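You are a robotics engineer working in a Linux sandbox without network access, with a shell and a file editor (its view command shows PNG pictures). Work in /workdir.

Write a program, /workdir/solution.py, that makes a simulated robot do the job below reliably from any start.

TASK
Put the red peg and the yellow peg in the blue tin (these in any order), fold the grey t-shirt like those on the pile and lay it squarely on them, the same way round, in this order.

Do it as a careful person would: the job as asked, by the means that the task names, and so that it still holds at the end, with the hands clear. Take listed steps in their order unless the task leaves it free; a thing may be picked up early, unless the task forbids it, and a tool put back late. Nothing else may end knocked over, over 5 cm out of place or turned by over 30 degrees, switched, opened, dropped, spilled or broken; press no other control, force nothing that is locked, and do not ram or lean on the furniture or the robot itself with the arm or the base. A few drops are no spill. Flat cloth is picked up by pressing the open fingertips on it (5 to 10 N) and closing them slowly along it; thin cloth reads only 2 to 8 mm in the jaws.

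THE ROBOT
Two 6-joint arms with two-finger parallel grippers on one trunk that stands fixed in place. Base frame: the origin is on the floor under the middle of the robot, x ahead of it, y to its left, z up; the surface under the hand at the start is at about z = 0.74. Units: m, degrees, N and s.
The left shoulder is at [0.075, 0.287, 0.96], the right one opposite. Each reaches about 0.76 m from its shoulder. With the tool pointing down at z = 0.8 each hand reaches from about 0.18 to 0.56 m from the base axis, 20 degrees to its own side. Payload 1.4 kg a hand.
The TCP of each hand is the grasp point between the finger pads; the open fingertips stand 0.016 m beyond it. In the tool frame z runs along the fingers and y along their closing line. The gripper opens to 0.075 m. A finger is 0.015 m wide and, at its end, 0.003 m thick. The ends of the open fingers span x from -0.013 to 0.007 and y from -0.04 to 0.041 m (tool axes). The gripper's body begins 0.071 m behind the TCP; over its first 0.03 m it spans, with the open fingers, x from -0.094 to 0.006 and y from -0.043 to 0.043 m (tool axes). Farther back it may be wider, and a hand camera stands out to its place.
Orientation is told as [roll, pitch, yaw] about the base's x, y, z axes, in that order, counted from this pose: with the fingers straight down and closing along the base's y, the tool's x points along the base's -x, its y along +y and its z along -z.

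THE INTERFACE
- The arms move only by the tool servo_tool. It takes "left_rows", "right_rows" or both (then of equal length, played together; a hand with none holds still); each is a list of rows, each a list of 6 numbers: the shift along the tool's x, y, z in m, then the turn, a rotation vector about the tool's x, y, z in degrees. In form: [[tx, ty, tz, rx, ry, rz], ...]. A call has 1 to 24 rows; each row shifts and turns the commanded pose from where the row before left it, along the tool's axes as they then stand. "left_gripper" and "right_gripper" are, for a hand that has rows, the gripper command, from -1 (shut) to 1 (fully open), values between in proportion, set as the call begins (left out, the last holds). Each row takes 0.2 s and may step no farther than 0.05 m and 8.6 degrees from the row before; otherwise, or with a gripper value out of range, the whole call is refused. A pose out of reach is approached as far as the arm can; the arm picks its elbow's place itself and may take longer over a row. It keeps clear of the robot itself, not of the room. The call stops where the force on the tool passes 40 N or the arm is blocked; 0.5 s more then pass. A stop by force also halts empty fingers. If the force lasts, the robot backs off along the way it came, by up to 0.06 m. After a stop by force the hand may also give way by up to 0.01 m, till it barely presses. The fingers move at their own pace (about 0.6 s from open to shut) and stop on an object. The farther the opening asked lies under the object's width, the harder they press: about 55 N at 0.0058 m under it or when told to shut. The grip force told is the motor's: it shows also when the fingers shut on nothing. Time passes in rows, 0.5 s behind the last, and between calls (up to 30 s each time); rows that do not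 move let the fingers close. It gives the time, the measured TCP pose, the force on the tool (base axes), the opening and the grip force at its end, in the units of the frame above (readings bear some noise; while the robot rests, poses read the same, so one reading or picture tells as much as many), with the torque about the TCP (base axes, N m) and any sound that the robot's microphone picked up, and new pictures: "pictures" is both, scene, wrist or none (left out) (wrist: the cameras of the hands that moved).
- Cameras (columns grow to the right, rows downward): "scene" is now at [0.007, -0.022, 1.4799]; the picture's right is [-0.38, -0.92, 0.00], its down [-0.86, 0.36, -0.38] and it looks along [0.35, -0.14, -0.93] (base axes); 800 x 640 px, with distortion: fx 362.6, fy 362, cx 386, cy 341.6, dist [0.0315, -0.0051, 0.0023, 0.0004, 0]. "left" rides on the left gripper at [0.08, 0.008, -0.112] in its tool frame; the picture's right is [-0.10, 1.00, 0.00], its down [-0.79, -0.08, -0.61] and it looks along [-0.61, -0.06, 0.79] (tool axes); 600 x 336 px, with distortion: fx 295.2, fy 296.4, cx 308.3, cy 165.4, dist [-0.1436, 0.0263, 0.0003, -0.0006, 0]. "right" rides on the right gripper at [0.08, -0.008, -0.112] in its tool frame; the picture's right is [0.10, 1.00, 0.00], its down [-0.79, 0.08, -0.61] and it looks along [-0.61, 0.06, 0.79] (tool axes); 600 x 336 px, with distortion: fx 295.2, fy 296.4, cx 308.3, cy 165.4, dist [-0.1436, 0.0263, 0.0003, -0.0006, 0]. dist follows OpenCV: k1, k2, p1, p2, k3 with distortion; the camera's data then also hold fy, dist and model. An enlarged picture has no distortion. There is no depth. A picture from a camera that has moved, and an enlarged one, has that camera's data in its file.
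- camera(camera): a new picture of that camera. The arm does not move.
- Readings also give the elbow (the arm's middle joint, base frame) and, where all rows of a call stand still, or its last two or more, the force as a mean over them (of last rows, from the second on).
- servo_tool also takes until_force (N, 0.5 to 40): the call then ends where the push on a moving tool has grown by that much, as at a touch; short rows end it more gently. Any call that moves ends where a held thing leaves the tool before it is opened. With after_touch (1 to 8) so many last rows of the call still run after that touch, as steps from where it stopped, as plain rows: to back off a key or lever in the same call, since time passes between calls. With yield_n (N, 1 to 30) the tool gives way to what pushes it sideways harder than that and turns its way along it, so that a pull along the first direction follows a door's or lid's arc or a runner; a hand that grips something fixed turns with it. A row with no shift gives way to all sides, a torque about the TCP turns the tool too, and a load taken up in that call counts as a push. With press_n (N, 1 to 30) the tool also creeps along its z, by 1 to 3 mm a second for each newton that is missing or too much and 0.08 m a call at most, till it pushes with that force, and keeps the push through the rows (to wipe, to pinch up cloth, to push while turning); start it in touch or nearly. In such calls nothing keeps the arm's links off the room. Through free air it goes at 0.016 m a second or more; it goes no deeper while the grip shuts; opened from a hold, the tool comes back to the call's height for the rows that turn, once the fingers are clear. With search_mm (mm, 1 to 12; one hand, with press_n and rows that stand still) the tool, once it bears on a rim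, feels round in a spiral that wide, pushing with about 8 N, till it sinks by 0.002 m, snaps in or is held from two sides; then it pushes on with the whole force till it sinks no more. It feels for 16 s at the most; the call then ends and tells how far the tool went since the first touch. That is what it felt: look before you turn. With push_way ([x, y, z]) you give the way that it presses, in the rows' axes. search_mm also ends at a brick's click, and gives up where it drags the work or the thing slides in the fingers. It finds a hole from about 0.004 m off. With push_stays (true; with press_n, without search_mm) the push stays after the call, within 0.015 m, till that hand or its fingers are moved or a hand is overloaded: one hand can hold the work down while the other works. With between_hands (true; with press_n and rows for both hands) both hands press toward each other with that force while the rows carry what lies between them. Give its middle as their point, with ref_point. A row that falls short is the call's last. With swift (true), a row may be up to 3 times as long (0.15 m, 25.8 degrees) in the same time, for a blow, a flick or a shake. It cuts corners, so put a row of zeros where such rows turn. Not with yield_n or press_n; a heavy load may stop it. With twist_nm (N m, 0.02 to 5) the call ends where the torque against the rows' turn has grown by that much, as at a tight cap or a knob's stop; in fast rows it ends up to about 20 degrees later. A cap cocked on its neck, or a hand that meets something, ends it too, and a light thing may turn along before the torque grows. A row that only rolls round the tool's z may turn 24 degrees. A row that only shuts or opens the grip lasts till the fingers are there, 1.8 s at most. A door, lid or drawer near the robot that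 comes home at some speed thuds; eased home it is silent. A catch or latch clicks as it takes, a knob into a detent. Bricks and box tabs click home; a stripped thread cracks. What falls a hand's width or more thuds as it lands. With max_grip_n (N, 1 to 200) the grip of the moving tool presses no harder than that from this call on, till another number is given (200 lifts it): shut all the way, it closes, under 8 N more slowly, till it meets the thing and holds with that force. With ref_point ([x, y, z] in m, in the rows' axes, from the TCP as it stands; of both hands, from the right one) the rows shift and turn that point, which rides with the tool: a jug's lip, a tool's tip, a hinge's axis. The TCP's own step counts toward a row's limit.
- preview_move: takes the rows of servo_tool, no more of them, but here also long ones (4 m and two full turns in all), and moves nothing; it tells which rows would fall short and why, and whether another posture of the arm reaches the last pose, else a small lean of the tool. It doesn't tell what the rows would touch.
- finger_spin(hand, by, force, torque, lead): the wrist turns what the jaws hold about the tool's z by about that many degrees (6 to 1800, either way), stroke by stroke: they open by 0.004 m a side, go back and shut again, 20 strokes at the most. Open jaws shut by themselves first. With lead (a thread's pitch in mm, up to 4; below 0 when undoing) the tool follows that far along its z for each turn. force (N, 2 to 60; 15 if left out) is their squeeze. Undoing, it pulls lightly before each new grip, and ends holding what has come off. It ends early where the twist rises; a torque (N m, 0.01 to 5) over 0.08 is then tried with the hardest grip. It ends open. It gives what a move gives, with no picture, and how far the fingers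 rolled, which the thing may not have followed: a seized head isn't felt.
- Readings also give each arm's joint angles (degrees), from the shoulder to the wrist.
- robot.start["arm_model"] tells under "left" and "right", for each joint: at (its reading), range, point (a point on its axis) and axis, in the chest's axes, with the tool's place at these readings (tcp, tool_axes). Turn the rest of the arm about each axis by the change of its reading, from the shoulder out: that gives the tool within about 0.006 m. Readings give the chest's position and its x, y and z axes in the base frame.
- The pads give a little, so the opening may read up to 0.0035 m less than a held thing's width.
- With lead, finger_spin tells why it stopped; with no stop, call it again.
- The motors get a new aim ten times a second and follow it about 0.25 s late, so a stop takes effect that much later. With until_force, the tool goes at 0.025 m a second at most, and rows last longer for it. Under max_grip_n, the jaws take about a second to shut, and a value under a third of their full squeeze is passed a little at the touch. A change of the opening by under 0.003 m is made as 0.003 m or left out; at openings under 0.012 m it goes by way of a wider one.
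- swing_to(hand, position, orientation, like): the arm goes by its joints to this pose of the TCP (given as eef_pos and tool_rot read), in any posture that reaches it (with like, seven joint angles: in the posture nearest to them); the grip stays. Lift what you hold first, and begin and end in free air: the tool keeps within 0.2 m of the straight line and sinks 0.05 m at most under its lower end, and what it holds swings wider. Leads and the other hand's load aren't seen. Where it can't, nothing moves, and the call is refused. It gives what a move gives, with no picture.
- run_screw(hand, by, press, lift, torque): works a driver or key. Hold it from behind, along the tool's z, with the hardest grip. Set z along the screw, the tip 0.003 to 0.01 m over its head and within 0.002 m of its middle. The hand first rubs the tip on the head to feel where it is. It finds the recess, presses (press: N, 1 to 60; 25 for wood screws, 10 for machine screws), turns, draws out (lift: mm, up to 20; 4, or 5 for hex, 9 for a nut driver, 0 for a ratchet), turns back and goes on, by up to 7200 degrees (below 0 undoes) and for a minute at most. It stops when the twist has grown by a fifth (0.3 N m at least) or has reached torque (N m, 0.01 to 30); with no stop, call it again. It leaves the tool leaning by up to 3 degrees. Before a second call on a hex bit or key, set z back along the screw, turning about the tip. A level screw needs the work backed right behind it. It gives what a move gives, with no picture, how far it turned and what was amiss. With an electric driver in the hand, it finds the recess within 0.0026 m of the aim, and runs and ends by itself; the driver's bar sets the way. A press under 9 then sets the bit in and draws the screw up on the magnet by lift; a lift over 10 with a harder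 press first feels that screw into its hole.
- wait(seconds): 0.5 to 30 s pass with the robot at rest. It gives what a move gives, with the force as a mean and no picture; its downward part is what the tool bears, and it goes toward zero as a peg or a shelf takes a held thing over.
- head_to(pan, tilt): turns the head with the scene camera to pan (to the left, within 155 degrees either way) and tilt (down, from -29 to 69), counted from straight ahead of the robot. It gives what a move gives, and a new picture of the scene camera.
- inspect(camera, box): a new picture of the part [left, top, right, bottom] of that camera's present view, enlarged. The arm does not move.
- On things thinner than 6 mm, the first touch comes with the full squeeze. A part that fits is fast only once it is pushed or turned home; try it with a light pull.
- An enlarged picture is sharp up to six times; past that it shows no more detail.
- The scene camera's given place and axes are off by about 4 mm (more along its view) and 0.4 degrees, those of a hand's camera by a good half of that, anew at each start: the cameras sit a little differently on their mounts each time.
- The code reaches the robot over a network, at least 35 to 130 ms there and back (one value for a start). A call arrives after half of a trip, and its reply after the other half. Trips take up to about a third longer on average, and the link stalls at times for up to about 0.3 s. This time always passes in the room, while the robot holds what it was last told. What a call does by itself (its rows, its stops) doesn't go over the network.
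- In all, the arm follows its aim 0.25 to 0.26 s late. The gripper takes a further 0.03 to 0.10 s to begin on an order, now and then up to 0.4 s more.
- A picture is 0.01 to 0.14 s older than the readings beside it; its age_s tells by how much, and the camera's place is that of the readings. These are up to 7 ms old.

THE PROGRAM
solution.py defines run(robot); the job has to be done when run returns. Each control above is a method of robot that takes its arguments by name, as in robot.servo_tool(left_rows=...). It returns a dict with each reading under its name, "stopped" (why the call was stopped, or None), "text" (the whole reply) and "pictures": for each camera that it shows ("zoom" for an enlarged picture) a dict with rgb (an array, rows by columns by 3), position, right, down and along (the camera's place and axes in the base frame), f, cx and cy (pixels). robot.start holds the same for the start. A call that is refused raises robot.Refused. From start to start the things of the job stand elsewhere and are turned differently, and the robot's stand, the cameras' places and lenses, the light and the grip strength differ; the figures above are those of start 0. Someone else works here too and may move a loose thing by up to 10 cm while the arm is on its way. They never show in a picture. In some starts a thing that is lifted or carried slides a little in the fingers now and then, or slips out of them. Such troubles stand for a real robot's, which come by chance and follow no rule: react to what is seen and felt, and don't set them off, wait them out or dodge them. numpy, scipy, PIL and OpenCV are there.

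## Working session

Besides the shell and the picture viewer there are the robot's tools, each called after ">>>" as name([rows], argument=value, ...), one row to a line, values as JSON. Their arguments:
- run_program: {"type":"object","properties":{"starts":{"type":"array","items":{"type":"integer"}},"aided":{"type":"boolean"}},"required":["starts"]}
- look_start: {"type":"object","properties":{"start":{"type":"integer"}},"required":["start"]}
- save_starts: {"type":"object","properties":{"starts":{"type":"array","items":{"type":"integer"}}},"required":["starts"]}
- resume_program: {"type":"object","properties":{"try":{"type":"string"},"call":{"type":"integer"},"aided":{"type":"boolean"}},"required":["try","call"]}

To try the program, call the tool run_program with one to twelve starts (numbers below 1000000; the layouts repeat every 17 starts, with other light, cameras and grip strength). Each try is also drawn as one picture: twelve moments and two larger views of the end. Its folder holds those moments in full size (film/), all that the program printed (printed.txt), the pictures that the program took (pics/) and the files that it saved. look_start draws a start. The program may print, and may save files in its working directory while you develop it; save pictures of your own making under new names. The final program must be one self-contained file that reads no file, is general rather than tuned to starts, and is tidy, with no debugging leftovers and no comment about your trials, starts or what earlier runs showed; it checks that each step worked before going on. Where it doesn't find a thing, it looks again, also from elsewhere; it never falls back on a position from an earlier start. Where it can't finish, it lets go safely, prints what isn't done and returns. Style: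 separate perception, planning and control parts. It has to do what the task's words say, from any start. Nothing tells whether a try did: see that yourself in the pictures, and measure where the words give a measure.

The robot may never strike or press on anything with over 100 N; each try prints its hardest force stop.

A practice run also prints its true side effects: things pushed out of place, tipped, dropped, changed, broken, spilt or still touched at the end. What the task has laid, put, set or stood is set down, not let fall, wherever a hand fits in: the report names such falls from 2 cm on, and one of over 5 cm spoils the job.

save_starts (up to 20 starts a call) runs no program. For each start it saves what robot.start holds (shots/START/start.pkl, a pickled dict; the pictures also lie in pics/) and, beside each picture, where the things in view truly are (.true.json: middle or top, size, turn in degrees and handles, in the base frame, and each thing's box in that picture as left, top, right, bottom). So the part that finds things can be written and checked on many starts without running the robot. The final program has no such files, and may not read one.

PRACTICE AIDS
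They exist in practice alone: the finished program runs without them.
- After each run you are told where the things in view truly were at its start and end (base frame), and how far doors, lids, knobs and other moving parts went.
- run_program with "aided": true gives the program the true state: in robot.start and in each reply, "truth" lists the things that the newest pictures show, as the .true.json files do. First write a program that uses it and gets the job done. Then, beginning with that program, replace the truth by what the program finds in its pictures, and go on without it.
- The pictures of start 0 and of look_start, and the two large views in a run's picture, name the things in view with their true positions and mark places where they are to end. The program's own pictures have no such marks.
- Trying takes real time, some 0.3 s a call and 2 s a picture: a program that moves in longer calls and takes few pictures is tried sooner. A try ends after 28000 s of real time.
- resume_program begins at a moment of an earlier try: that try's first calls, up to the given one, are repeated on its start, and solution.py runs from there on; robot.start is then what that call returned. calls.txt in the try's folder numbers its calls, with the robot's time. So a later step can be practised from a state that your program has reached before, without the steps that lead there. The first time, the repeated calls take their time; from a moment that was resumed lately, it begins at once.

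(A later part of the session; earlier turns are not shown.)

```bash
cd /workdir && cat src/1_base.py src/4_act.py
```

```text
"""Put two pegs in a tin, fold a t-shirt like those on a pile and lay it on the pile.

The shirt lies face down with its collar away from the robot. Its sides are folded in and its
shoulders are folded over onto its hem, which leaves it face up. It is then turned round on the
table, slid beside the pile and drawn onto the pile by one corner.

Lengths are in m, angles in degrees and forces in N. A garment's own frame has u towards the
collar and v to the left of that.
"""
import re
from contextlib import suppress
from dataclasses import dataclass

import cv2
import numpy as np
from scipy import ndimage
from scipy.optimize import least_squares
from scipy.spatial.transform import Rotation

# ======================================================================================
# The things and the robot
# ======================================================================================

TABLE = 0.74
LAYER = 0.003                              # one thickness of the shirt
PEG_SIZE = np.array([0.076, 0.02, 0.016])
TIN_INSIDE = np.array([0.104, 0.094])
TIN_WALL, TIN_FLOOR, TIN_RIM = 0.003, 0.744, 0.775
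FOLDED_SIZE = np.array([0.244, 0.215])
HALF_WIDTH = 0.103                         # of the strip that the folded sides leave; it spreads a little
PILE_TOP = 0.781
# The left half of the flat shirt, from the hem's corner round the sleeve to the collar.
HALF_SHIRT = np.array([(0, 0.182), (0.288, 0.182), (0.276, 0.216), (0.376, 0.279),
                       (0.386, 0.273), (0.444, 0.169), (0.481, 0.073), (0.495, 0.057),
                       (0.481, 0.03), (0.477, 0)])
SHIRT_LENGTH = HALF_SHIRT[:, 0].max()
STRIP_SIZE = np.array([HALF_SHIRT[-1, 0], 2 * HALF_WIDTH])

SIDE = {"left": 1, "right": -1}
OTHER = {"left": "right", "right": "left"}
SHOULDER = {hand: np.array([0.06, 0.3 * side, 0.96]) for hand, side in SIDE.items()}
PLATE_FRONT, PLATE_TOP, PLATE_HALF_WIDTH = 0.165, 0.877, 0.49    # the space kept round the arms' plate
FULL_OPENING = 0.075
FINGERTIP = np.array([-0.003, 0, 0.016])   # in the tool frame
TOOL_DOWN = np.diag([-1.0, 1.0, -1.0])


class Setback(Exception):
    """A step did not work."""


class Slip(Setback):
    """Cloth has slipped out of a hand."""


# ======================================================================================
# Geometry
# ======================================================================================

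def wrap(angle, period=360):
    return (angle + period / 2) % period - period / 2


def heading(vector):
    return float(np.degrees(np.arctan2(vector[1], vector[0])))


def direction(angle):
    return np.array([np.cos(np.radians(angle)), np.sin(np.radians(angle))])


def distance(a, b):
    """Distance between two points, seen from above."""
    return float(np.hypot(a[0] - b[0], a[1] - b[1]))


def at_height(points, z):
    points = np.asarray(points, float)[..., :2]
    return np.concatenate([points, np.full(points.shape[:-1] + (1,), z)], axis=-1)


def signed_distance(polygon, points):
    """Distances of points from a polygon's outline, negative inside it."""
    edges = np.roll(polygon, -1, axis=0) - polygon
    spokes = np.reshape(points, (-1, 1, 2)) - polygon
    along = np.clip((spokes * edges).sum(-1) / ((edges ** 2).sum(-1) + 1e-18), 0, 1)
    gaps = np.linalg.norm(spokes - along[..., None] * edges, axis=-1).min(axis=1)
    straddles = (spokes[..., 1] < 0) != (spokes[..., 1] < edges[:, 1])
    leftward = edges[:, 0] * spokes[..., 1] > edges[:, 1] * spokes[..., 0]
    inside = (straddles & (leftward == (edges[:, 1] > 0))).sum(axis=1) % 2 == 1
    return np.where(inside, -gaps, gaps)


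def along_sides(polygon, spacing=0.003):
    """Points all round a polygon."""
    return np.vstack([np.linspace(a, b, 1 + int(distance(a, b) / spacing), endpoint=False)
                      for a, b in zip(polygon, np.roll(polygon, -1, axis=0))])


def robust_fit(misfit, guess, spread, scales):
    """Parameters within about spread of guess that make most of misfit's values small."""
    guess, spread = np.asarray(guess, float), np.asarray(spread, float)
    step = np.zeros(len(guess))
    for scale in scales:
        def residuals(step):
            errors = misfit(guess + step * spread) / scale
            return np.r_[0.6 * np.sign(errors) * np.sqrt(np.log1p(errors ** 2)), step]
        step = least_squares(residuals, step, xtol=1e-4, ftol=1e-4, max_nfev=40).x
    return guess + step * spread


@dataclass(frozen=True)
class Frame:
    """A place and a direction on the table."""
    origin: np.ndarray
    yaw: float

    @property
    def axes(self):
        return np.array([direction(self.yaw), direction(self.yaw + 90)])

    def to_base(self, points):
        return self.origin + np.asarray(points, float) @ self.axes

    def to_own(self, points):
        return (np.asarray(points, float)[..., :2] - self.origin) @ self.axes.T


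@dataclass(frozen=True)
class Box(Frame):
    """A rectangle on the table, with its origin in the middle."""
    size: np.ndarray

    def corner(self, signs):
        return self.to_base(np.multiply(signs, self.size) / 2)

    @property
    def polygon(self):
        return self.corner([(1, 1), (-1, 1), (-1, -1), (1, -1)])


def tool_axes(yaw, tilt=0.0, roll=0.0):
    """The tool's axes. Tilt points the fingers along yaw, roll points them to the left of it."""
    angles = np.stack(np.broadcast_arrays(roll, np.negative(tilt), yaw), axis=-1)
    return Rotation.from_euler("xyz", angles, degrees=True).as_matrix() @ TOOL_DOWN


def tip_offset(axes):
    """From the TCP to the middle of the fingertips, at the height of their lower edge."""
    return axes @ FINGERTIP - 0.01 * np.abs(axes[..., 2, :1]) * [0, 0, 1]


@dataclass(frozen=True)
class Pose:
    """Where a hand's fingertips are and how its tool is turned."""
    tip: np.ndarray
    axes: np.ndarray

    @property
    def tcp(self):
        return self.tip - tip_offset(self.axes)

    @property
    def angles(self):
        """Yaw, tilt and roll."""
        roll, pitch, yaw = Rotation.from_matrix(self.axes @ TOOL_DOWN).as_euler("xyz", degrees=True)
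        return np.array([yaw, -pitch, roll])

    def shifted(self, shift):
        return Pose(self.tip + shift, self.axes)

    def raised(self, height):
        return self.shifted([0, 0, height])

    def turn_to(self, other):
        """The rotation vector, about the tool's axes, that gives the other pose's axes."""
        return Rotation.from_matrix(self.axes.T @ other.axes).as_rotvec(degrees=True)

    def towards(self, other, share):
        turn = Rotation.from_rotvec(self.turn_to(other) * share, degrees=True).as_matrix()
        return Pose(self.tip + (other.tip - self.tip) * share, self.axes @ turn)


def shirt_polygon(folds):
    """The shirt's outline; folds tells, for each side that is folded in, how wide it is at hem and shoulder."""
    def half(fold):
        if fold is None:
            return HALF_SHIRT
        shoulder = np.interp(fold[1], HALF_SHIRT[:3:-1, 1], HALF_SHIRT[:3:-1, 0])
        return np.vstack([(0, fold[0]), (shoulder, fold[1]), HALF_SHIRT[6:]])

    return np.vstack([half(folds.get("left")), half(folds.get("right"))[-2::-1] * [1, -1]])


# ======================================================================================
# Control
# ======================================================================================

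STRAIGHT_UP = np.array([0, 0, 0.008])


class Arms:
    """Moves the hands. Poses are true ones: the readings' known error is allowed for."""

    MOST_ROWS = 24

    def __init__(self, robot):
        self.robot, self.reply = robot, robot.start
        self.error, self.skew = {}, {}      # how each hand is truly shifted and turned from its reading
        self.forget_errors()

    def forget_errors(self):
        for hand in SIDE:
            self.error[hand], self.skew[hand] = np.zeros(3), np.eye(3)

    def reading(self, hand):
        roll, pitch, yaw = self.reply[hand + "_tool_rot"]
        axes = tool_axes(yaw, -pitch, roll)
        return Pose(np.array(self.reply[hand + "_eef_pos"]) + tip_offset(axes), axes)

    def pose(self, hand):
        read = self.reading(hand)
        return Pose(read.tip + self.error[hand] + sag(hand, read.tip), self.skew[hand] @ read.axes)

    def as_read(self, hand, pose):
        return Pose(pose.tip - self.error[hand] - sag(hand, pose.tip), self.skew[hand].T @ pose.axes)

    def poses(self):
        return {hand: self.pose(hand) for hand in SIDE}

    def opening(self, hand):
        return self.reply[hand + "_grip_width"]

    def holds(self, hand):
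        return self.opening(hand) > 0.0004 and self.reply[hand + "_grasp_force"] > 4.5

    def correct(self, hand, error):
        """Take note that the hand is truly off its reading by error (shift, then turn)."""
        self.error[hand] = error[:3] - sag(hand, self.reading(hand).tip)
        self.skew[hand] = Rotation.from_rotvec(error[3:], degrees=True).as_matrix()

    def workable(self, hand, pose):
        """The pose, leant as far as it takes to stay within reach with the readings' error."""
        read = self.as_read(hand, pose)
        read = read.raised(pose.tip[2] - read.tip[2])
        if shortfall(hand, read.tcp, read.axes, GOOD_MARGIN - 3) < 1:
            return pose
        return Pose(pose.tip, self.skew[hand] @ hand_pose(hand, read.tip, *read.angles, level=True).axes)

    def come_to_rest(self):
        """The soft arms swing on after a move, and the readings don't show it."""
        self.reply = self.robot.wait(seconds=0.5)

    def look(self, hand):
        self.come_to_rest()
        return Picture(self.robot.camera(camera=hand)["pictures"][hand])

    def _play(self, rows, grips, **options):
        """Play the rows; tell how many were done before one fell short."""
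        grips = {hand + "_gripper": float(np.clip(2 * width / FULL_OPENING - 1, -1, 1))
                 for hand, width in (grips or {}).items()}
        count = len(next(iter(rows.values())))
        for first in range(0, count, self.MOST_ROWS):
            part = {hand + "_rows": rows[hand][first:first + self.MOST_ROWS] for hand in rows}
            self.reply = self.robot.servo_tool(**part, **grips, **options)
            stopped = self.reply["stopped"]
            if stopped and "left the tool" in stopped:
                return count
            if stopped:
                raise Setback(f"a move was stopped ({stopped})")
            short = re.search(r"as far as the arm can: row (\d+)", self.reply["text"])
            if short:
                return first + int(short.group(1)) - 1
        return count

    def _rows(self, stages, step, turn):
        """The rows from where the hands have got to through the stages, and each row's stage."""
        now = {hand: self.reading(hand) for hand in stages[0]}
        rows, stage_of_row = {hand: [] for hand in now}, []
        for index, stage in enumerate(stages):
            goals = {hand: self.as_read(hand, goal) for hand, goal in stage.items()}
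            count = int(np.ceil(max(max(np.linalg.norm(goal.tcp - now[hand].tcp) / step,
                                        np.linalg.norm(now[hand].turn_to(goal)) / turn, 1)
                                    for hand, goal in goals.items())))
            for hand, goal in goals.items():
                poses = [now[hand].towards(goal, share) for share in np.linspace(0, 1, count + 1)]
                rows[hand] += [np.r_[(b.tcp - a.tcp) @ a.axes, a.turn_to(b)].tolist()
                               for a, b in zip(poses, poses[1:])]
            stage_of_row += [index] * count
            now = goals
        return rows, stage_of_row

    def follow(self, paths, step=0.025, turn=7.0, grips=None, rest=0, must_arrive=True, **options):
        """Move the hands through their poses together; a pose that they can't reach is left out."""
        stages = [dict(zip(paths, goals)) for goals in zip(*paths.values())]
        while stages:
            rows, stage_of_row = self._rows(stages, step, turn)
            done = self._play({hand: rows[hand] + [[0] * 6] * rest for hand in rows}, grips, **options)
            stages = stages[stage_of_row[done] + 1:] if done < len(stage_of_row) else []
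        for hand, path in paths.items():
            if must_arrive and np.linalg.norm(self.pose(hand).tip - path[-1].tip) > 0.04:
                raise Setback(self.reply["stopped"] or f"the {hand} hand did not get where it was sent")

    def go(self, goals, **options):
        self.follow({hand: [goal] for hand, goal in goals.items()}, **options)

    def settle(self, goals, at_rest=False):
        """Take out what the soft joints have left of the way to the goals."""
        if at_rest:
            self.come_to_rest()
        if any(np.linalg.norm(self.pose(hand).tip - goal.tip) > 0.003 for hand, goal in goals.items()):
            self.go(goals)

    def stay(self, hands, rows=1, grips=None, **options):
        self._play({hand: [[0] * 6] * rows for hand in hands}, grips, **options)

    def travel(self, goals, height=TRAVEL_HEIGHT, step=0.04, grips=None):
        paths = {hand: route(hand, self.pose(hand), goal, height) for hand, goal in goals.items()}
        self.follow(paths, step=step, turn=8.0, grips=grips)

    def park(self):
        self.forget_errors()
        away = {hand: pose for hand, pose in PARKED.items()
                if np.linalg.norm(self.pose(hand).tip - pose.tip) > 0.03}
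        if not away:
            return
        try:
            self.travel(away)
        except Setback:
            for hand, pose in away.items():
                self.go({hand: self.pose(hand).shifted([0.02, 0, 0.04])}, must_arrive=False)
                self.travel({hand: pose})

    def pressing(self, hand, force):
        """The options of a call that keeps the hand pressed down."""
        return {"press_n": force, "push_way": (-self.reading(hand).axes[2]).tolist()}

    def touch_down(self, hand, pose, force):
        """Bring the fingertips down on what lies at the pose, till they sink no more."""
        self.go({hand: pose.raised(0.004)}, rest=3, **self.pressing(hand, force))
        for _ in range(4):
            before = self.pose(hand).tip[2]
            self.stay([hand], 2, **self.pressing(hand, force))
            if before - self.pose(hand).tip[2] < 0.003:
                return
        raise Setback(f"the {hand} hand found nothing to press on")

    def pinch(self, hand, pose, opening, ground=TABLE):
        """Press the open fingertips on cloth and close them along it."""
        pose = self.workable(hand, pose)
        self.go({hand: pose.raised(0.016)}, grips={hand: opening}, rest=1)
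        for _ in range(2):
            if distance(self.pose(hand).tip, pose.tip) > 0.004:
                self.go({hand: pose.raised(0.014)}, rest=1)
        self.touch_down(hand, pose, 7)
        self.error[hand][2] += ground + 0.003 - self.pose(hand).tip[2]
        for width in (0.03, 0.012):
            if width < opening - 0.015:
                self.stay([hand], grips={hand: width}, **self.pressing(hand, 7))
        self.stay([hand], grips={hand: 0})

    def carry(self, paths, step=0.02):
        """Take the held cloth along the paths."""
        paths = {hand: [self.workable(hand, pose) for pose in path] for hand, path in paths.items()}
        self.follow(paths, step=step, grips={hand: 0 for hand in paths}, must_arrive=False)
        for hand in paths:
            if not self.holds(hand):
                raise Slip(f"the shirt slipped out of the {hand} hand")
        self.settle({hand: path[-1] for hand, path in paths.items()})

    def rise(self, shifts):
        """Shift the hands a little, each its own way, and lift them clear of the work and of each other."""
        paths = {}
        for hand, shift in shifts.items():
            out = self.pose(hand).shifted(shift)
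            apart = 0.02 * (len(shifts) - 1) * direction(heading(out.tip - self.pose(OTHER[hand]).tip))
            up = hand_pose(hand, out.tip + at_height(apart, 0.06), *out.angles)
            paths[hand] = [within_reach(hand, out), self.workable(hand, up)]
        self.follow(paths, must_arrive=False)

    def let_go(self, aways, opening=0.024):
        """Open the hands and draw them out of the cloth."""
        self.stay(aways, grips={hand: opening for hand in aways})
        self.rise(aways)

    def push_along(self, paths, opening, force=6, step=0.015):
        """Press the open fingertips on folded cloth and take it along the paths over the table."""
        self.travel({hand: path[0].raised(0.025) for hand, path in paths.items()},
                    grips={hand: opening for hand in paths})
        for hand, path in paths.items():
            self.touch_down(hand, path[0], force)
        offsets = {hand: self.pose(hand).tip - path[0].tip for hand, path in paths.items()}
        pressing = self.pressing(*paths, force) if len(paths) == 1 else {"press_n": force}
        self.follow({hand: [pose.shifted(offsets[hand]) for pose in path[1:]] for hand, path in paths.items()},
                    step=step, turn=6.0, must_arrive=False, **pressing)
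        self.rise({hand: STRAIGHT_UP for hand in paths})
```

```bash
cd /workdir && cat src/3_plan.py
```

```text
# ======================================================================================
# Planning
# ======================================================================================

UPPER_ARM, FOREARM, ELBOW_OFFSET = 0.264, 0.2522, 13.8
WRIST_LINK, WRIST_TO_TCP = 0.074, np.array([0.044, 0, 0.1663])
# The outermost points of a hand in its tool frame: its camera, then its body's corners.
HAND_CORNERS = np.array([(x, side * y, z) for x, y, z in
                         ((0.097, 0.01, -0.128), (-0.092, 0.061, -0.061), (0.005, 0.061, -0.059))
                         for side in (-1, 1)])
HAND_CAMERA, CAMERA_RADIUS = np.array([0.08, 0, -0.112]), 0.035
WRIST_ROOM = 0.145          # between a wrist and the other arm
TRAVEL_HEIGHT = 0.85
GOOD_MARGIN = 10


def azimuth(hand, point):
    return heading(np.asarray(point)[:2] - SHOULDER[hand][:2])


def sag(hand, tip):
    """How far a stretched arm hangs below its readings."""
    return np.array([0, 0, -0.03 * max(0.0, distance(tip, SHOULDER[hand]) - 0.3)])


def grid(*ranges):
    return [values.ravel() for values in np.meshgrid(*ranges, indexing="ij")]


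def reach_margin(hand, tcp, axes):
    """The degrees left to the nearest joint stop; 1.7 mm left to full stretch count as one."""
    wrist = tcp - axes @ WRIST_TO_TCP - SHOULDER[hand]
    radius = np.linalg.norm(wrist[..., :2], axis=-1)
    outward = at_height(wrist[..., :2] / radius[..., None], 0)
    fingers, back = axes[..., 2], -axes[..., 0]
    pitch = np.arctan2(-(fingers * outward).sum(-1), -fingers[..., 2])
    sideways = np.arcsin(np.clip(np.cross(outward, fingers)[..., 2], -1, 1))
    ahead = np.cos(pitch)[..., None] * outward - np.sin(pitch)[..., None] * [0, 0, 1]
    roll = np.arctan2((back * np.cross(ahead, fingers)).sum(-1), (back * ahead).sum(-1))
    out, up = radius + WRIST_LINK * np.sin(pitch) - 0.02, wrist[..., 2] + WRIST_LINK * np.cos(pitch)
    span = np.hypot(out, up)

    def angle_between(a, b, opposite):
        return np.arccos(np.clip((a * a + b * b - opposite ** 2) / (2 * a * b), -1, 1))

    shoulder = np.degrees(np.arctan2(out, up) - angle_between(UPPER_ARM, span, FOREARM))
    elbow = 180 - np.degrees(angle_between(UPPER_ARM, FOREARM, span)) + ELBOW_OFFSET
    bend = 180 + np.degrees(pitch) - shoulder - elbow
    return np.min([600 * (UPPER_ARM + FOREARM - span), 175 - elbow, 88 - np.abs(bend),
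                   88 - np.abs(np.degrees(sideways)), 118 - np.abs(np.degrees(roll))], axis=0)


def hand_corners(tcp, axes):
    return tcp[..., None, :] + np.einsum("...ij,kj->...ki", axes, HAND_CORNERS)


def plate_clearance(tcp, axes):
    x, y, z = np.moveaxis(hand_corners(tcp, axes), -1, 0)
    return np.max([x - PLATE_FRONT, z - PLATE_TOP, np.abs(y) - PLATE_HALF_WIDTH], axis=0).min(axis=-1)


def table_clearance(tcp, axes):
    camera = (tcp + axes @ HAND_CAMERA)[..., 2] - CAMERA_RADIUS
    return np.minimum(camera, hand_corners(tcp, axes)[..., 2].min(axis=-1) - 0.012) - TABLE


def shortfall(hand, tcp, axes, margin=GOOD_MARGIN):
    """By how much poses miss being well within reach and clear all round; zero if they don't."""
    clearance = np.minimum(plate_clearance(tcp, axes) - 0.014, table_clearance(tcp, axes))
    return 1.5 * np.maximum(0, margin - reach_margin(hand, tcp, axes)) + 1000 * np.maximum(0, -clearance)


def hand_pose(hand, tip, yaw, tilt, roll=0.0, level=False, partner=None, under=None):
    """The workable pose with the fingertips at tip that is nearest to these angles.

    With level, the roll is kept, so that both fingertips meet the cloth. With partner, the
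    place of the other hand's fingertips, the hand keeps to its own half of the room between.
    With under, the pose of the other hand, the wrist keeps clear of the arm that reaches past.
    """
    tip = np.asarray(tip, float)
    turns, tilts, rolls = grid(np.arange(-45, 46, 5), np.arange(-24, 49, 2),
                               [0] if level else np.arange(-32, 33, 4))
    axes = tool_axes(yaw + turns, tilt + tilts, roll + rolls)
    tcp = tip - tip_offset(axes)
    cost = (turns / 12) ** 2 + (tilts / 12) ** 2 + (rolls / 10) ** 2 + shortfall(hand, tcp, axes)
    if partner is not None:
        across = (hand_corners(tcp, axes) - tip)[..., :2] @ direction(heading(partner[:2] - tip[:2]))
        cost += 1000 * np.maximum(0, across.max(axis=1) + 0.008 - distance(partner, tip) / 2)
    if under is not None:
        arm = Frame(SHOULDER[OTHER[hand]][:2], azimuth(OTHER[hand], under.tcp - under.axes @ WRIST_TO_TCP))
        cost += 1000 * np.maximum(0, WRIST_ROOM - SIDE[hand] * arm.to_own(tcp - axes @ WRIST_TO_TCP)[:, 1])
    return Pose(tip, axes[np.argmin(cost)])


def within_reach(hand, pose):
    """The pose, drawn towards the shoulder and away from the plate as far as needed."""
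    outward = at_height(direction(azimuth(hand, pose.tip)), 0)
    while distance(pose.tip, SHOULDER[hand]) > 0.3 and reach_margin(hand, pose.tcp + 0.01 * outward, pose.axes) < 3:
        pose = pose.shifted(-0.004 * outward)
    while plate_clearance(pose.tcp, pose.axes) < 0.01:
        pose = pose.shifted([0.003, 0, 0.002])
    return pose


def route(hand, start, goal, height=TRAVEL_HEIGHT, steps=8):
    """A way up to a free height, round the shoulder without swinging wide, and down to the goal."""
    def polar(pose):
        bearing = azimuth(hand, pose.tip)
        yaw, tilt, roll = pose.angles
        return np.array([bearing, distance(pose.tip, SHOULDER[hand]), max(pose.tip[2], height),
                         wrap(yaw - bearing), tilt, roll])

    poses, side = [], SIDE[hand]
    widest = max(side * start.tip[1], side * goal.tip[1], 0.45)
    for bearing, radius, z, yaw, tilt, roll in np.linspace(polar(start), polar(goal), steps + 1):
        outward = side * direction(bearing)[1]
        if outward > 0:
            radius = min(radius, (widest - side * SHOULDER[hand][1]) / outward)
        tip = at_height(SHOULDER[hand][:2] + radius * direction(bearing), z)
        poses.append(within_reach(hand, Pose(tip, tool_axes(bearing + yaw, tilt, roll))))
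    return poses + [goal]


# Where the arms hide nothing from the scene camera.
PARKED = {"left": Pose(np.array([0.25, 0.42, 0.985]), tool_axes(20, 10)),
          "right": Pose(np.array([0.07, -0.57, 0.965]), tool_axes(-88, 10))}


# ---------------------------------------------------------------------------- pegs

@dataclass(frozen=True)
class HeldPeg:
    """A peg's middle and its axes (along, across, up), in the tool frame."""
    middle: np.ndarray
    axes: np.ndarray

    @staticmethod
    def taken(peg, ground, pose):
        yaw = pose.angles[0]
        along = direction(yaw + wrap(peg.yaw - yaw, 180))
        lengthwise = at_height(direction(yaw), 0)
        reach = (peg.origin - pose.tcp[:2]) @ along
        middle = reach * lengthwise + [0, 0, ground + PEG_SIZE[2] / 2 - pose.tcp[2]]
        axes = np.array([lengthwise, np.cross([0, 0, 1], lengthwise), [0, 0, 1]])
        return HeldPeg(middle @ pose.axes, axes @ pose.axes)

    @property
    def corners(self):
        signs = np.transpose(grid((-1, 1), (-1, 1), (-1, 1)))
        return self.middle + (signs * PEG_SIZE / 2) @ self.axes

    def slid(self, by):
        return HeldPeg(self.middle + by * self.axes[0], self.axes)


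def plan_peg_grasp(hand, peg, ground, tin, yaw=None):
    """A grasp across the peg; the farther the tin, the flatter, and the nearer to one end.

    With yaw, the hand keeps to that way round if it can.
    """
    far = distance(tin.origin, SHOULDER[hand])
    tilt = np.interp(far, [0.5, 0.6, 0.68], [14, 27, 36])
    from_middle = np.interp(far, [0.6, 0.75], [0, 0.027])
    yaws, tilts, rolls = grid((peg.yaw, peg.yaw + 180), np.arange(0, 61, 2), np.arange(-20, 21, 4))
    axes = tool_axes(yaws, tilts, rolls)
    fingers = axes[:, :, 2]
    beyond = fingers[:, :2] * (PEG_SIZE[2] / 2 - 0.003) / -fingers[:, 2:]
    tips = at_height(peg.origin - from_middle * direction(yaws).T + beyond, ground + 0.003)
    tcp = tips - tip_offset(axes)
    wanted = azimuth(hand, peg.origin) if yaw is None else yaw
    best = np.argmin(((tilts - tilt) / 12) ** 2 + (rolls / 5) ** 2 + (wrap(yaws - wanted) / 60) ** 2
                     + shortfall(hand, tcp, axes) + shortfall(hand, tcp + [0, 0, 0.04], axes, 2))
    return Pose(tips[best], axes[best])


def plan_peg_release(hand, tin, held, lane):
    """The pose that brings the held peg lowest and clearest into the tin, and a pose over it.

    Lane picks the tin's half. The arm keeps well short of full stretch, where it swings.
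    """
    turns, tilts, nearer, aside = grid(np.arange(-45, 46, 5), np.arange(8, 65, 2),
                                       np.arange(0, 0.03, 0.004), np.arange(0, 0.017, 0.004))
    yaws = azimuth(hand, tin.origin) + turns
    axes = tool_axes(yaws, tilts)
    along, across = direction(yaws).T, direction(yaws + 90).T
    spots = tin.origin - nearer[:, None] * along + lane * aside[:, None] * across
    footprint = np.stack([spots + a * PEG_SIZE[0] / 2 * along + b * PEG_SIZE[1] / 2 * across
                          for a in (-1, 1) for b in (-1, 1)], axis=1)
    room = (TIN_INSIDE / 2 - np.abs(tin.to_own(footprint))).min(axis=(1, 2))

    fingers = np.transpose(grid([0.007], [-0.016, 0.016], np.arange(0.016, -0.07, -0.006)))
    tcp = at_height(spots, TIN_FLOOR) - axes @ held.middle
    points = tcp[:, None] + np.einsum("nij,kj->nki", axes, np.vstack([held.corners, fingers]))
    inside = (np.abs(tin.to_own(points)) < TIN_INSIDE / 2 - 0.002).all(axis=-1)
    fall = np.maximum((np.where(inside, TIN_FLOOR, TIN_RIM) + 0.004 - points[..., 2]).max(axis=1),
                      TABLE + 0.011 - hand_corners(tcp, axes)[..., 2].min(axis=-1))
    rise = np.maximum(0, TIN_RIM + 0.014 - fall - points[..., 2].min(axis=1))
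    tcp[:, 2] += fall
    margin = reach_margin(hand, tcp + rise[:, None] * [0, 0, 1], axes)
    best = np.argmax(1000 * (np.minimum(room, 0.013) + 0.25 * aside - 0.15 * fall - np.maximum(0, fall - 0.034))
                     - 1.5 * np.maximum(0, 6 - margin) - 0.2 * np.maximum(0, 18 - margin))
    pose, ahead = Pose(tcp[best] + tip_offset(axes[best]), axes[best]), at_height(along[best], 0)
    return pose.shifted(-0.004 * ahead), pose.shifted(0.001 * ahead).raised(rise[best])


def plan_tin_lookout(hand, tin, release):
    """A pose over the tin's near side from which the hand's camera sees the tin round the fingers."""
    yaw, tilt, _ = release.angles
    back = min(0.05 * np.tan(np.radians(min(tilt + 30, 80))), 0.125)
    return hand_pose(hand, at_height(tin.origin - back * direction(yaw), TIN_RIM + 0.035), yaw, tilt - 3)


# ---------------------------------------------------------------------------- folding

# Where the sides are pinched, in the shirt's frame (left side).
SLEEVE_GRIP, HEM_GRIP = np.array([0.371, 0.268]), np.array([0.028, 0.173])
SIDE_OPENING, SHOULDER_OPENING, CORNER_OPENING = 0.034, 0.036, 0.055
SHOULDER_REACH = 0.6        # the x up to which the hands can take the shoulders


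def plan_work_place(shirt, tin):
    """Where the shirt is to lie for folding: each hand reaches the hem's other corner squarely.

    The collar is swung to the right to keep the tin clear; the farther, the less room is asked.
    """
    right_hem = np.array([max(PLATE_FRONT + 0.07, shirt.origin[0] + 0.008), -0.138])
    swept = Box(np.array([SHIRT_LENGTH / 2 - 0.01, -0.2]), 0, np.array([SHIRT_LENGTH - 0.02, 0.4 + FOLDED_SIZE[1]]))
    for yaw in range(-3, -25, -1):
        place = Frame(right_hem - Frame(np.zeros(2), yaw).to_base(HEM_GRIP * [1, -1]), yaw)
        if signed_distance(swept.polygon, place.to_own(tin_shell(tin))).min() > 0.04 + 0.0008 * yaw:
            break
    return place


def plan_straightening(shirt):
    """Where the half-folded shirt is drawn to by its right side: away from the tin, and straight."""
    pivot = np.array([SLEEVE_GRIP[0], 0])
    return Frame(shirt.to_base(pivot - [0, 0.03]) - pivot, 0.0)


def hanging_loss(height, tautness=0.12):
    """How much nearer than its length a dragged cloth's edge is when it is held that high."""
    length = np.sqrt(height ** 2 + 2 * tautness * height)
    return length - tautness * np.arcsinh(length / tautness)


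def inward_way(pinch, polygon):
    """The way along a pinch's closing line that leads onto the cloth with that outline."""
    way = direction(pinch.angles[0] + 90)
    behind, ahead = signed_distance(polygon, [pinch.tip[:2] - 0.025 * way, pinch.tip[:2] + 0.025 * way])
    return way if ahead < behind else -way


def held_spot(frame, pinch, opening, polygon):
    """The spot that a pinch holds, in a frame: what lay under the finger farther in on the cloth."""
    return frame.to_own(pinch.tip[:2] + opening / 2 * inward_way(pinch, polygon))


def leant(pinch, inward, lean):
    """The pinch, leant on its outer finger."""
    yaw, tilt, roll = pinch.angles
    return Pose(pinch.tip, tool_axes(yaw, tilt, roll + lean * np.sign(direction(yaw + 90) @ inward)))


def hand_path(hand, tips, first, last, shares=None, under=None):
    """Poses through tips; shares tell how far the hand's angles have gone over from first to last."""
    shares = shares or np.linspace(0, 1, len(tips) + 1)[1:]
    return [hand_pose(hand, tip, *np.add(first, share * np.subtract(last, first)), under=other)
            for tip, share, other in zip(tips, shares, under or [None] * len(tips))]


def plan_lookout(hand, pinch, height=0.04):
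    """A pose over a pinch from which the hand's camera sees the spot beyond the fingertips."""
    yaw, tilt, _ = pinch.angles
    ahead = max(0, 0.025 - height * np.tan(np.radians(min(tilt + 32, 80))))
    return within_reach(hand, pinch.shifted(at_height(ahead * direction(yaw), height)))


def side_angles(angles, side, frame):
    """A hand's angles, given for a frame's left side, as they are on that side."""
    return np.multiply(angles, [SIDE[side], 1, SIDE[side]]) + [frame.yaw, 0, 0]


@dataclass(frozen=True)
class SideHold:
    """How a hand carries its part of the shirt's left side."""
    grip: np.ndarray    # where it pinches
    height: float       # while it drags the shirt
    loss: float         # how much nearer than its length the cloth then is
    tautening: float    # how far it is shifted towards the collar
    pinching: tuple     # its angles as it pinches,
    dragging: tuple     # while it drags
    laying: tuple       # and as it lays the side down
    way_over: tuple     # (past the fold, height) in lengths of the flap, and the share of its turn


# The hem's flap is short and stiff: it is lifted till it hangs, and then lowered from above.
HEM_HOLD = SideHold(HEM_GRIP, 0.04, 0.004, 0.002, (0, -25, 0), (5, -10, 30), (5, -12, 38),
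                    ((0, 1, 0.6), (0.5, 1.3, 1), (0.9, 0.75, 1), (1, 0, 1)))
SLEEVE_HOLD = SideHold(SLEEVE_GRIP, 0.115, 0.021, 0.005, (-18, 22, 0), (-5, 28, 0), (-30, 40, 0),
                       ((0, 0.87, 0.25), (0.5, 0.75, 0.5), (0.87, 0.43, 0.75), (0.985, 0.15, 1)))
SIDE_HOLDS = {side: {OTHER[side]: HEM_HOLD, side: SLEEVE_HOLD} for side in SIDE}
LAYING_HEIGHT = 0.023


def plan_side_pinches(shirt, side):
    """The pinches on a side of the shirt: the other side's hand at the hem, its own at the sleeve."""
    return {hand: hand_pose(hand, at_height(shirt.to_base(hold.grip * [1, SIDE[side]]), TABLE),
                            *side_angles(hold.pinching, side, shirt), level=True)
            for hand, hold in SIDE_HOLDS[side].items()}


def side_paths(side, tips, first, last, shares):
    """Both hands' paths along a side; the hand at the hem keeps clear of the arm that reaches past."""
    paths = {}
    for hand in (side, OTHER[side]):
        paths[hand] = hand_path(hand, tips[hand], first[hand], last[hand], shares.get(hand), paths.get(side))
    return paths


def pinched_spots(shirt, side, pinches):
    """The spots of a side, in the shirt's frame, that these pinches take."""
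    polygon = shirt.to_base(shirt_polygon({}))
    return {hand: held_spot(shirt, pinches[hand], SIDE_OPENING, polygon) + [hold.tautening, 0]
            for hand, hold in SIDE_HOLDS[side].items()}


def dragged_spots(shirt, side, spots, poses):
    """Those spots, checked by where the hands are once the cloth is taut; in doubt, the flap is short."""
    checked = {}
    for hand, hold in SIDE_HOLDS[side].items():
        (u, v), (hand_u, hand_v) = spots[hand], shirt.to_own(poses[hand].tip)
        doubt = abs(hand_v + SIDE[side] * hold.loss - v)
        checked[hand] = np.array([(u + hand_u) / 2, v - SIDE[side] * doubt])
    return checked


def plan_side_drag(shirt, place, side, pinches):
    """Lift a side and drag the shirt to its place by it."""
    sign, holds, tips = SIDE[side], SIDE_HOLDS[side], {}
    for hand, spot in pinched_spots(shirt, side, pinches).items():
        hold = holds[hand]
        start = pinches[hand].tip[:2] - sign * hanging_loss(hold.height) * shirt.axes[1]
        end = place.to_base(spot - [0, sign * 1.3 * hold.loss])
        tips[hand] = at_height(np.linspace(start, end, 3), TABLE + hold.height)
    return side_paths(side, tips, {hand: pose.angles for hand, pose in pinches.items()},
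                      {hand: side_angles(hold.dragging, side, place) for hand, hold in holds.items()}, {})


def plan_side_fold(shirt, side, spots, widths):
    """Take the held spots over, so that the side is left a little wider than widths (hem, shoulder)."""
    sign, holds, tips = SIDE[side], SIDE_HOLDS[side], {}
    for (hand, hold), width in zip(holds.items(), widths + 0.008):
        flap = sign * spots[hand][1] - width
        tips[hand] = [at_height(shirt.to_base([spots[hand][0], sign * (width - past * flap)]),
                                TABLE + max(LAYING_HEIGHT, 0.006 + up * flap)) for past, up, _ in hold.way_over]
    return side_paths(side, tips, {hand: side_angles(hold.dragging, side, shirt) for hand, hold in holds.items()},
                      {hand: side_angles(hold.laying, side, shirt) for hand, hold in holds.items()},
                      {hand: [share for _, _, share in hold.way_over] for hand, hold in holds.items()})


def plan_right_widths(left):
    """At the hem the right side makes up for the left one; at the shoulder it keeps the collar in the middle."""
    return HALF_WIDTH + np.array([-0.3, 0.3]) * np.clip(left - HALF_WIDTH, -0.02, 0.02) - [0, 0.006]


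def plan_drawing_in(poses, inward, excess):
    """Draw a laid flap farther over, by each hand as far as the fold lies too far out there."""
    paths = {}
    for hand, too_far in excess.items():
        too_far = np.clip(too_far, 0, 0.02)
        shift = at_height(2 * too_far * inward, 0)
        paths[hand] = [poses[hand].shifted(0.6 * shift).raised(too_far), poses[hand].shifted(shift)]
    return paths


def nearest_on(path, pose):
    return int(np.argmin([np.linalg.norm(waypoint.tip - pose.tip) for waypoint in path]))


def plan_laying_back(hand, path, now, outward):
    """The way back along a path from where a hand has got to, to lay its cloth out flat again."""
    back = path[:nearest_on(path, now)][::-1] or [now]
    tip = back[-1].tip[:2] + hanging_loss(max(0, back[-1].tip[2] - TABLE)) * outward
    return back + [hand_pose(hand, at_height(tip, TABLE + 0.012), *back[-1].angles[:2])]


def plan_pull_nearer(strip, outline):
    """The right hand's stroke, near the hem, that brings the shoulders within reach; None if they are."""
    corners = shoulder_corners(strip, outline)
    shift = max(np.mean([corner[0] for corner in corners.values()]) - SHOULDER_REACH,
                *(distance(corner, SHOULDER[hand]) - SHOULDER_REACH - 0.03 for hand, corner in corners.items()))
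    if shift < 0.015:
        return None
    shift = np.array([-shift - 0.008, 0])
    hem = strip.corner((-1, 0))
    start = hem + max(0.06, PLATE_FRONT + 0.075 - shift[0] - hem[0]) * strip.axes[0]
    end = hand_pose("right", at_height(start + shift, TABLE + 0.006), strip.yaw, -10, level=True)
    return {"right": [end.shifted(at_height(-shift, 0)), end]}


def shoulder_corners(strip, outline):
    return {hand: outline.extreme(direction(strip.yaw + 55 * side)) for hand, side in SIDE.items()}


def edge_pinch(hand, point, outward, tilt, inside=0.012, lean=7, partner=None):
    """A pinch over a thick edge: one finger on the table outside it and one on the cloth."""
    bearing = azimuth(hand, point)
    yaw = bearing + wrap(heading(outward) + 90 - bearing, 180)
    outer_finger = np.sign(direction(yaw + 90) @ outward)
    tip = at_height(point - inside * outward, TABLE + 0.008)
    return hand_pose(hand, tip, yaw, tilt, -lean * outer_finger, level=True, partner=partner)


def plan_both_hands(frame, profile, half_span, angles):
    """Paths side by side along a frame's u. By waypoint, profile tells u, the height and how far
    the left and the right hand are shifted along v, and angles tells the left hand's."""
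    paths = {hand: [] for hand in SIDE}
    for (u, height, left, right), lean in zip(profile, angles):
        tips = {"left": frame.to_base([u, left + half_span]), "right": frame.to_base([u, right - half_span])}
        for hand, path in paths.items():
            path.append(hand_pose(hand, at_height(tips[hand], TABLE + height), *side_angles(lean, hand, frame),
                                  partner=tips[OTHER[hand]]))
    return paths


class ShoulderFold:
    """Lift the shoulders, which draws the hem away from the robot, and lay them on the hem.

    The right sleeve lies uppermost and may swing open as it hangs. The right hand is drawn in
    meanwhile, so that this sleeve comes down well inside the strip. The shoulders are laid a
    little to the right, as the top layer shifts the other way when it is drawn onto the pile.
    """

    HEIGHT = 0.22
    LENGTH = 0.232                                      # from hem to fold, with the collar on the hem
    FROM_SIDE, FROM_END = 0.025, 0.012                  # how far inside its corner a shoulder is pinched
    HANGING, LAYING = (-70, 30, 8), (-90, 25, 18)       # the left hand's angles
    TURN = (0, 0, 0.2, 0.7, 1)                          # the share of the turn between them, on the way over
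    LIFT = ((-0.01, 0.05, 0, 0), (-0.005, 0.14, 0, 0), (0.01, HEIGHT, 0, 0))
    OVER = ((0.2, 0.195, -0.002, 0.03), (0.13, 0.15, -0.003, 0.036), (0.07, 0.1, -0.006, 0.019),
            (0.02, 0.05, -0.009, -0.002), (-0.006, 0.02, -0.009, -0.009))

    def __init__(self, strip, outline):
        corners = shoulder_corners(strip, outline)
        self.pinches = {hand: edge_pinch(hand, corners[hand] - self.FROM_SIDE * side * strip.axes[1],
                                         direction(strip.yaw + 17 * side), 25, self.FROM_END, 2, corners[OTHER[hand]])
                        for hand, side in SIDE.items()}
        self.lane = Frame(np.mean([pose.tip[:2] for pose in self.pinches.values()], axis=0), strip.yaw)
        held = np.array([held_spot(self.lane, pose, SHOULDER_OPENING, outline.contour) for pose in self.pinches.values()])
        collar = self.lane.to_own([outline.extreme(direction(strip.yaw + 12 * side)) for side in SIDE.values()])
        self.collar = collar.mean(axis=0) - held.mean(axis=0)
        self.half_span = distance(*held) / 2 + 0.005

    def lift(self):
        first = np.mean([(pose.angles - [self.lane.yaw, 0, 0]) * [SIDE[hand], 1, SIDE[hand]]
                         for hand, pose in self.pinches.items()], axis=0)
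        return plan_both_hands(self.lane, self.LIFT, self.half_span, np.linspace(first, self.HANGING, 4)[1:])

    def hem_when_lifted(self):
        u = 0.01 + self.collar[0] - SHIRT_LENGTH + hanging_loss(self.HEIGHT, 0.06)
        return Frame(self.lane.to_base([u, 0]), self.lane.yaw)

    def over(self, hem):
        """The way over; it ends a little short, and aside so that collar and shoulders share any offset."""
        end = Frame(hem.to_base([self.collar[0] + 0.002, -np.clip(self.collar[1] / 2, -0.01, 0.01)]), hem.yaw)
        angles = [np.add(self.HANGING, share * np.subtract(self.LAYING, self.HANGING)) for share in self.TURN]
        return plan_both_hands(end, self.OVER, self.half_span, angles)


def plan_turning_stroke(bundle, goal):
    """Both hands' poses as they press near opposite corners and turn the bundle to goal."""
    turn = goal.yaw - bundle.yaw
    way = [Frame(origin, bundle.yaw + turn * share)
           for origin, share in zip(np.linspace(bundle.origin, goal.origin, 5), np.linspace(0, 1, 5))]
    spots = np.transpose(grid((-1, 1), (-1, 1))) * (bundle.size / 2 - [0.045, 0.035])
    left = max(spots, key=lambda spot: way[2].to_base(spot)[1])
    paths = {}
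    for hand, spot in (("left", left), ("right", -left)):
        yaw = azimuth(hand, way[2].to_base(spot)) - way[2].yaw
        paths[hand] = [hand_pose(hand, at_height(place.to_base(spot * spread), TABLE + 0.012), yaw + place.yaw, 10,
                                 partner=place.to_base(-spot))
                       for place, spread in zip(way, (1, 1.03, 1.04, 1.04, 1.04))]
    return paths


def plan_slide(hand, bundle, goal):
    """A stroke that takes the bundle to goal: pressed on ahead of its middle, it trails straight."""
    way = heading(goal.origin - bundle.origin)
    lever = np.clip(0.66 - distance(goal.origin, SHOULDER[hand]), 0.035, 0.065) * direction(way - goal.yaw)
    start, end = bundle.to_base(lever), goal.to_base(lever) + 0.012 * direction(way)
    yaw = azimuth(hand, end) + wrap(way + 90 - azimuth(hand, end), 180)
    yaw, tilt, _ = hand_pose(hand, at_height(end, TABLE + 0.04), yaw, 10, level=True).angles
    return {hand: [hand_pose(hand, at_height(tip, TABLE + 0.015), yaw + turn, tilt, level=True)
                   for tip, turn in zip(np.linspace(start, end, 3), np.linspace(wrap(bundle.yaw - goal.yaw), 0, 3))]}


def plan_place_beside(pile):
    """Where the bundle's diagonal is in line with the pile's."""
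    return Box(pile.to_base(FOLDED_SIZE + 0.012), pile.yaw, FOLDED_SIZE)


class DrawingOn:
    """Draw the bundle onto the pile by its near corner, and steer it so that it comes to trail square."""

    HAND = "right"
    STATIONS = ((0.21, 0.054), (0.105, 0.085), (0.035, 0.085))  # the way left, and the height over the pile
    CLIMBING_TURN = -3                                          # as the bundle rides up the pile's corner

    def __init__(self, bundle, outline, pile):
        outward = direction(heading(bundle.corner((-1, -1)) - bundle.origin))
        self.pinch = edge_pinch(self.HAND, outline.extreme(outward), outward, 10)
        held = held_spot(bundle, self.pinch, CORNER_OPENING, outline.contour)
        self.lever = held - bundle.to_own(outline.middle)
        self.diagonal = bundle.to_own(outline.extreme(-outward)) - held
        self.inertia = (bundle.size ** 2).sum() / 12 + self.lever @ self.lever
        self.end = pile.to_base(held - [0.012 + (pile.size[0] - bundle.size[0]) / 4, 0.015])
        self.pull = direction(pile.yaw + heading(self.lever))
        self.angles = (heading(self.pull) + 90, 25, 8)
        self.wanted_yaw = pile.yaw - self.CLIMBING_TURN
        self.held = Frame(bundle.to_base(held), bundle.yaw)     # the held spot, with the bundle's yaw

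    def trailed(self, way):
        """The bundle's yaw once the held spot has gone on through these places."""
        yaw = self.held.yaw
        for step in np.repeat(np.diff([self.held.origin, *way], axis=0) / 10, 10, axis=0):
            arm = Frame(np.zeros(2), yaw).to_base(self.lever)
            yaw += np.degrees((arm[0] * step[1] - arm[1] * step[0]) / self.inertia)
        return yaw

    @property
    def trailing_corner(self):
        return self.held.to_base(self.diagonal)

    def observe(self, corner):
        self.held = Frame(self.held.origin, heading(corner - self.held.origin) - heading(self.diagonal))

    def lift(self):
        tip = at_height(self.pinch.tip[:2] + 0.02 * self.pull, PILE_TOP + 0.022)
        return hand_path(self.HAND, [tip], self.pinch.angles, self.angles, [0.2])

    def steer(self, way_left, height):
        """On to a station, as far to one side as it takes for the bundle to arrive square."""
        lane, room = Frame(self.end, heading(self.pull)), min(0.04, 0.012 + way_left / 5)
        place = min((lane.to_base([-way_left, aside]) for aside in np.linspace(-room, room, 21)),
                    key=lambda place: abs(wrap(self.trailed([place, self.end]) - self.wanted_yaw)))
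        self.held = Frame(place, self.trailed([place]))
        return hand_path(self.HAND, [at_height(place, PILE_TOP + height)], self.pinch.angles, self.angles,
                         [0.85 - 2 * way_left])

    def lay_down(self):
        tips = [at_height(self.end + ahead * self.pull, PILE_TOP + height) for ahead, height in ((-0.01, 0.07), (0.003, 0.02))]
        return hand_path(self.HAND, tips, self.pinch.angles, self.angles, [0.85, 1])
```

```bash
cd /workdir && cat dev/handview.py; tail -40 runs/056_start6/log.txt | cut -c1-220; ls runs/056_start6 | head -80 | tr '\n' ' '
```

```text
exec(open('/workdir/dev/lib.py').read())
def hand_cases(r):
    """every hand picture of the cloth steps with the outline that it was matched with"""
    out=[]; scene=None
    for e in events(r):
        if e['cam'] in('zoom','scene') and e['step'] in '23457' and any(f.startswith(('find_shirt','find_flat','find_half')) for f in e['found']): scene=e; ol=None
        if e['cam'] in SIDE and e['step'] in '2347' and not e['peek']:
            if ol is None:
                p=Picture(load(scene['file']))
                if e['step']=='2': ol=find_flat_shirt(p)[1]
                else:
                    z=TABLE+{'3':1,'4':2,'7':3}[e['step']]*LAYER
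                    area=float(re.search(r'area ([\d.]+)',' '.join(scene['found']))[1])
                    ol=min(cloth_outlines(p,z),key=lambda o:abs(o.area-area))
            out.append(dict(name=r.split('/')[-1].replace('_start',':'),step=e['step'],hand=e['cam'],file=e['file'],tip=e['tips'][e['cam']],contour=ol.contour,edge=ol.edge,z=ol.z,found=e['found'],truth=scene['truth']))
    return out
RADIUS={'2':0.4,'3':0.4,'4':0.25,'7':0.2}
def draw(c,err=None):
    d=load(c['file']); p=Picture(d); a=bgr(d)
    pts=at_height(c['edge'][np.linalg.norm(c['edge']-c['tip'][:2],axis=1)<RADIUS[c['step']]],c['z'])
    for q in p.project(pts): cv2.circle(a,tuple(map(int,q)),1,(0,0,255),-1)
    if err is not None:
        for q in p.project(seen_from(err,c['tip'],pts)): cv2.circle(a,tuple(map(int,q)),1,(0,255,255),-1)
    return label(a,f"{c['name']} s{c['step']} {c['hand'][0]}")
def logged(c):
    m=re.match(r'fit \[([^\]]*)\] \[([^\]]*)\]',c['found'][0]) if c['found'] else None
    return m and np.r_[np.array(m[1].split(),float)/1000,np.array(m[2].split(),float)]
if __name__=='__main__':
    ims=[]
    for spec in sys.argv[1:]:
        r,idx=spec.split('/')
        C=hand_cases(runs(r)[0])
        for i in idx.split(','):
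            c=C[int(i)]; print(c['name'],c['step'],c['hand'],c['found']); ims.append(draw(c,logged(c)))
    show(ims,2)
212  343.5 servo l3 [ 0.196 -0.147  0.762] [  1. -13.   2.] F[-0.  0.  1.] w34.2 g0 
      d l[-5. -4.  4.]
213  344.5 servo l2 [ 0.2   -0.143  0.754] [  1. -12.   3.] F[-1.  2.  1.] w34.2 g0 
      d l[-0.  0. -1.]
214  345.9 servo l4 [ 0.199 -0.143  0.741] [  2. -13.   3.] F[ 2. -0.  8.] w34.2 g0 P 
      d l[-1.  1. -4.]
215  346.8 servo l2 [ 0.199 -0.143  0.741] [  2. -13.   3.] F[ 3. -3. 10.] w34.2 g0 P 
216  348.8 servo l1 [ 0.198 -0.145  0.74 ] [  2. -13.   2.] F[ 3. -3.  9.] w9.6 g0 P 
217  350.1 servo l1 [ 0.197 -0.145  0.74 ] [  2. -13.   3.] F[ 1. -2.  8.] w3.5 g54 
218  355.8 servo r23 [ 0.536 -0.289  0.79 ] [ 7. 20.  1.] F[-0. -1.  1.] w34.2 g0 
      d r[-6.  1.  4.]
219  356.9 wait 
220    0.0 camer pic:right 
   > fit [13. 15.  8.] [-3.2  3.3 -3.3] 128 0.56
221  359.8 servo r11 [ 0.538 -0.292  0.827] [ 8. 21.  0.] F[-0.  0.  1.] w34.2 g0 
      d r[-5. -2.  2.]
222  360.9 wait 
223    0.0 camer pic:right 
   > fit [  5. -13.   1.] [-0.8  4.  -0.6] 146 0.46
PRINT While trying to fold its right side in: the shirt is not where it was seen.
224  361.8 servo l1 [ 0.197 -0.145  0.74 ] [  2. -13.   3.] F[ 2. -3.  8.] w3.5 g54 
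      d l[0. 0. 0.]
225  363.0 servo l1 [ 0.196 -0.142  0.74 ] [  2. -14.   3.] F[ 2. -0.  8.] w19.5 g0 
226  364.4 servo l4 [ 0.201 -0.144  0.796] [  1. -11.  -1.] F[-0. -2. -1.] w19.5 g0 
      d l[  5.  -2. -12.]
227  365.6 servo r1 [ 0.541 -0.292  0.826] [ 9. 22. -0.] F[-3.  0.  0.] w50.2 g0 
228  367.1 servo r4 [ 0.547 -0.292  0.889] [ 9. 23. -0.] F[ 0.  0. -1.] w50.2 g0 
      d r[ 5. -0. -5.]
229  372.5 servo l24 [0.246 0.424 0.984] [21. 10.  1.] F[1. 0. 1.] w19.5 g0 r24 [ 0.071 -0.574  0.972] [-87.  10.  -1.] F[-1.  2. -0.] w50.2 g0 
      d l[-4.  4. -1.] r[ 1. -4.  7.]
230    0.0 inspe pic:zoom 
      T ('grey t-shirt', [[0.184, -0.136, 0.742], [0.221, 0.024, 0.756], [0.576, -0.095, 0.756], [0.545, -0.305, 0.742]], [0.683, -0.049, 0.742], 0.767, [[0.218, 0.092, 0.753], [0.184, -0.136, 0.742], [0.545, -0.305, 0.7
   > find_shirt: Outline(area 0.1379)
PRINT GAVE UP fold its right side in
== end; after call 230; tin=Box([0.6533 0.1782],11.9,[0.104 0.094]) shirt=Frame([0.2201 0.0348],-9.4) bundle=None pile=None
231  373.6 servo l1 [0.246 0.424 0.984] [21.  9.  0.] F[-0. -0.  1.] w35.5 g0 
232  375.1 servo l4 [0.249 0.421 1.052] [20. 22.  4.] F[-0.  0. -2.] w35.5 g0 
      d l[ 3. -3.  1.]
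233  377.7 servo l10 [0.245 0.42  0.988] [21. 10.  1.] F[-1. -0.  0.] w35.5 g0 
      d l[-5.  0.  3.]
calls.txt film film.png log.txt pics printed.txt solution.py 
```

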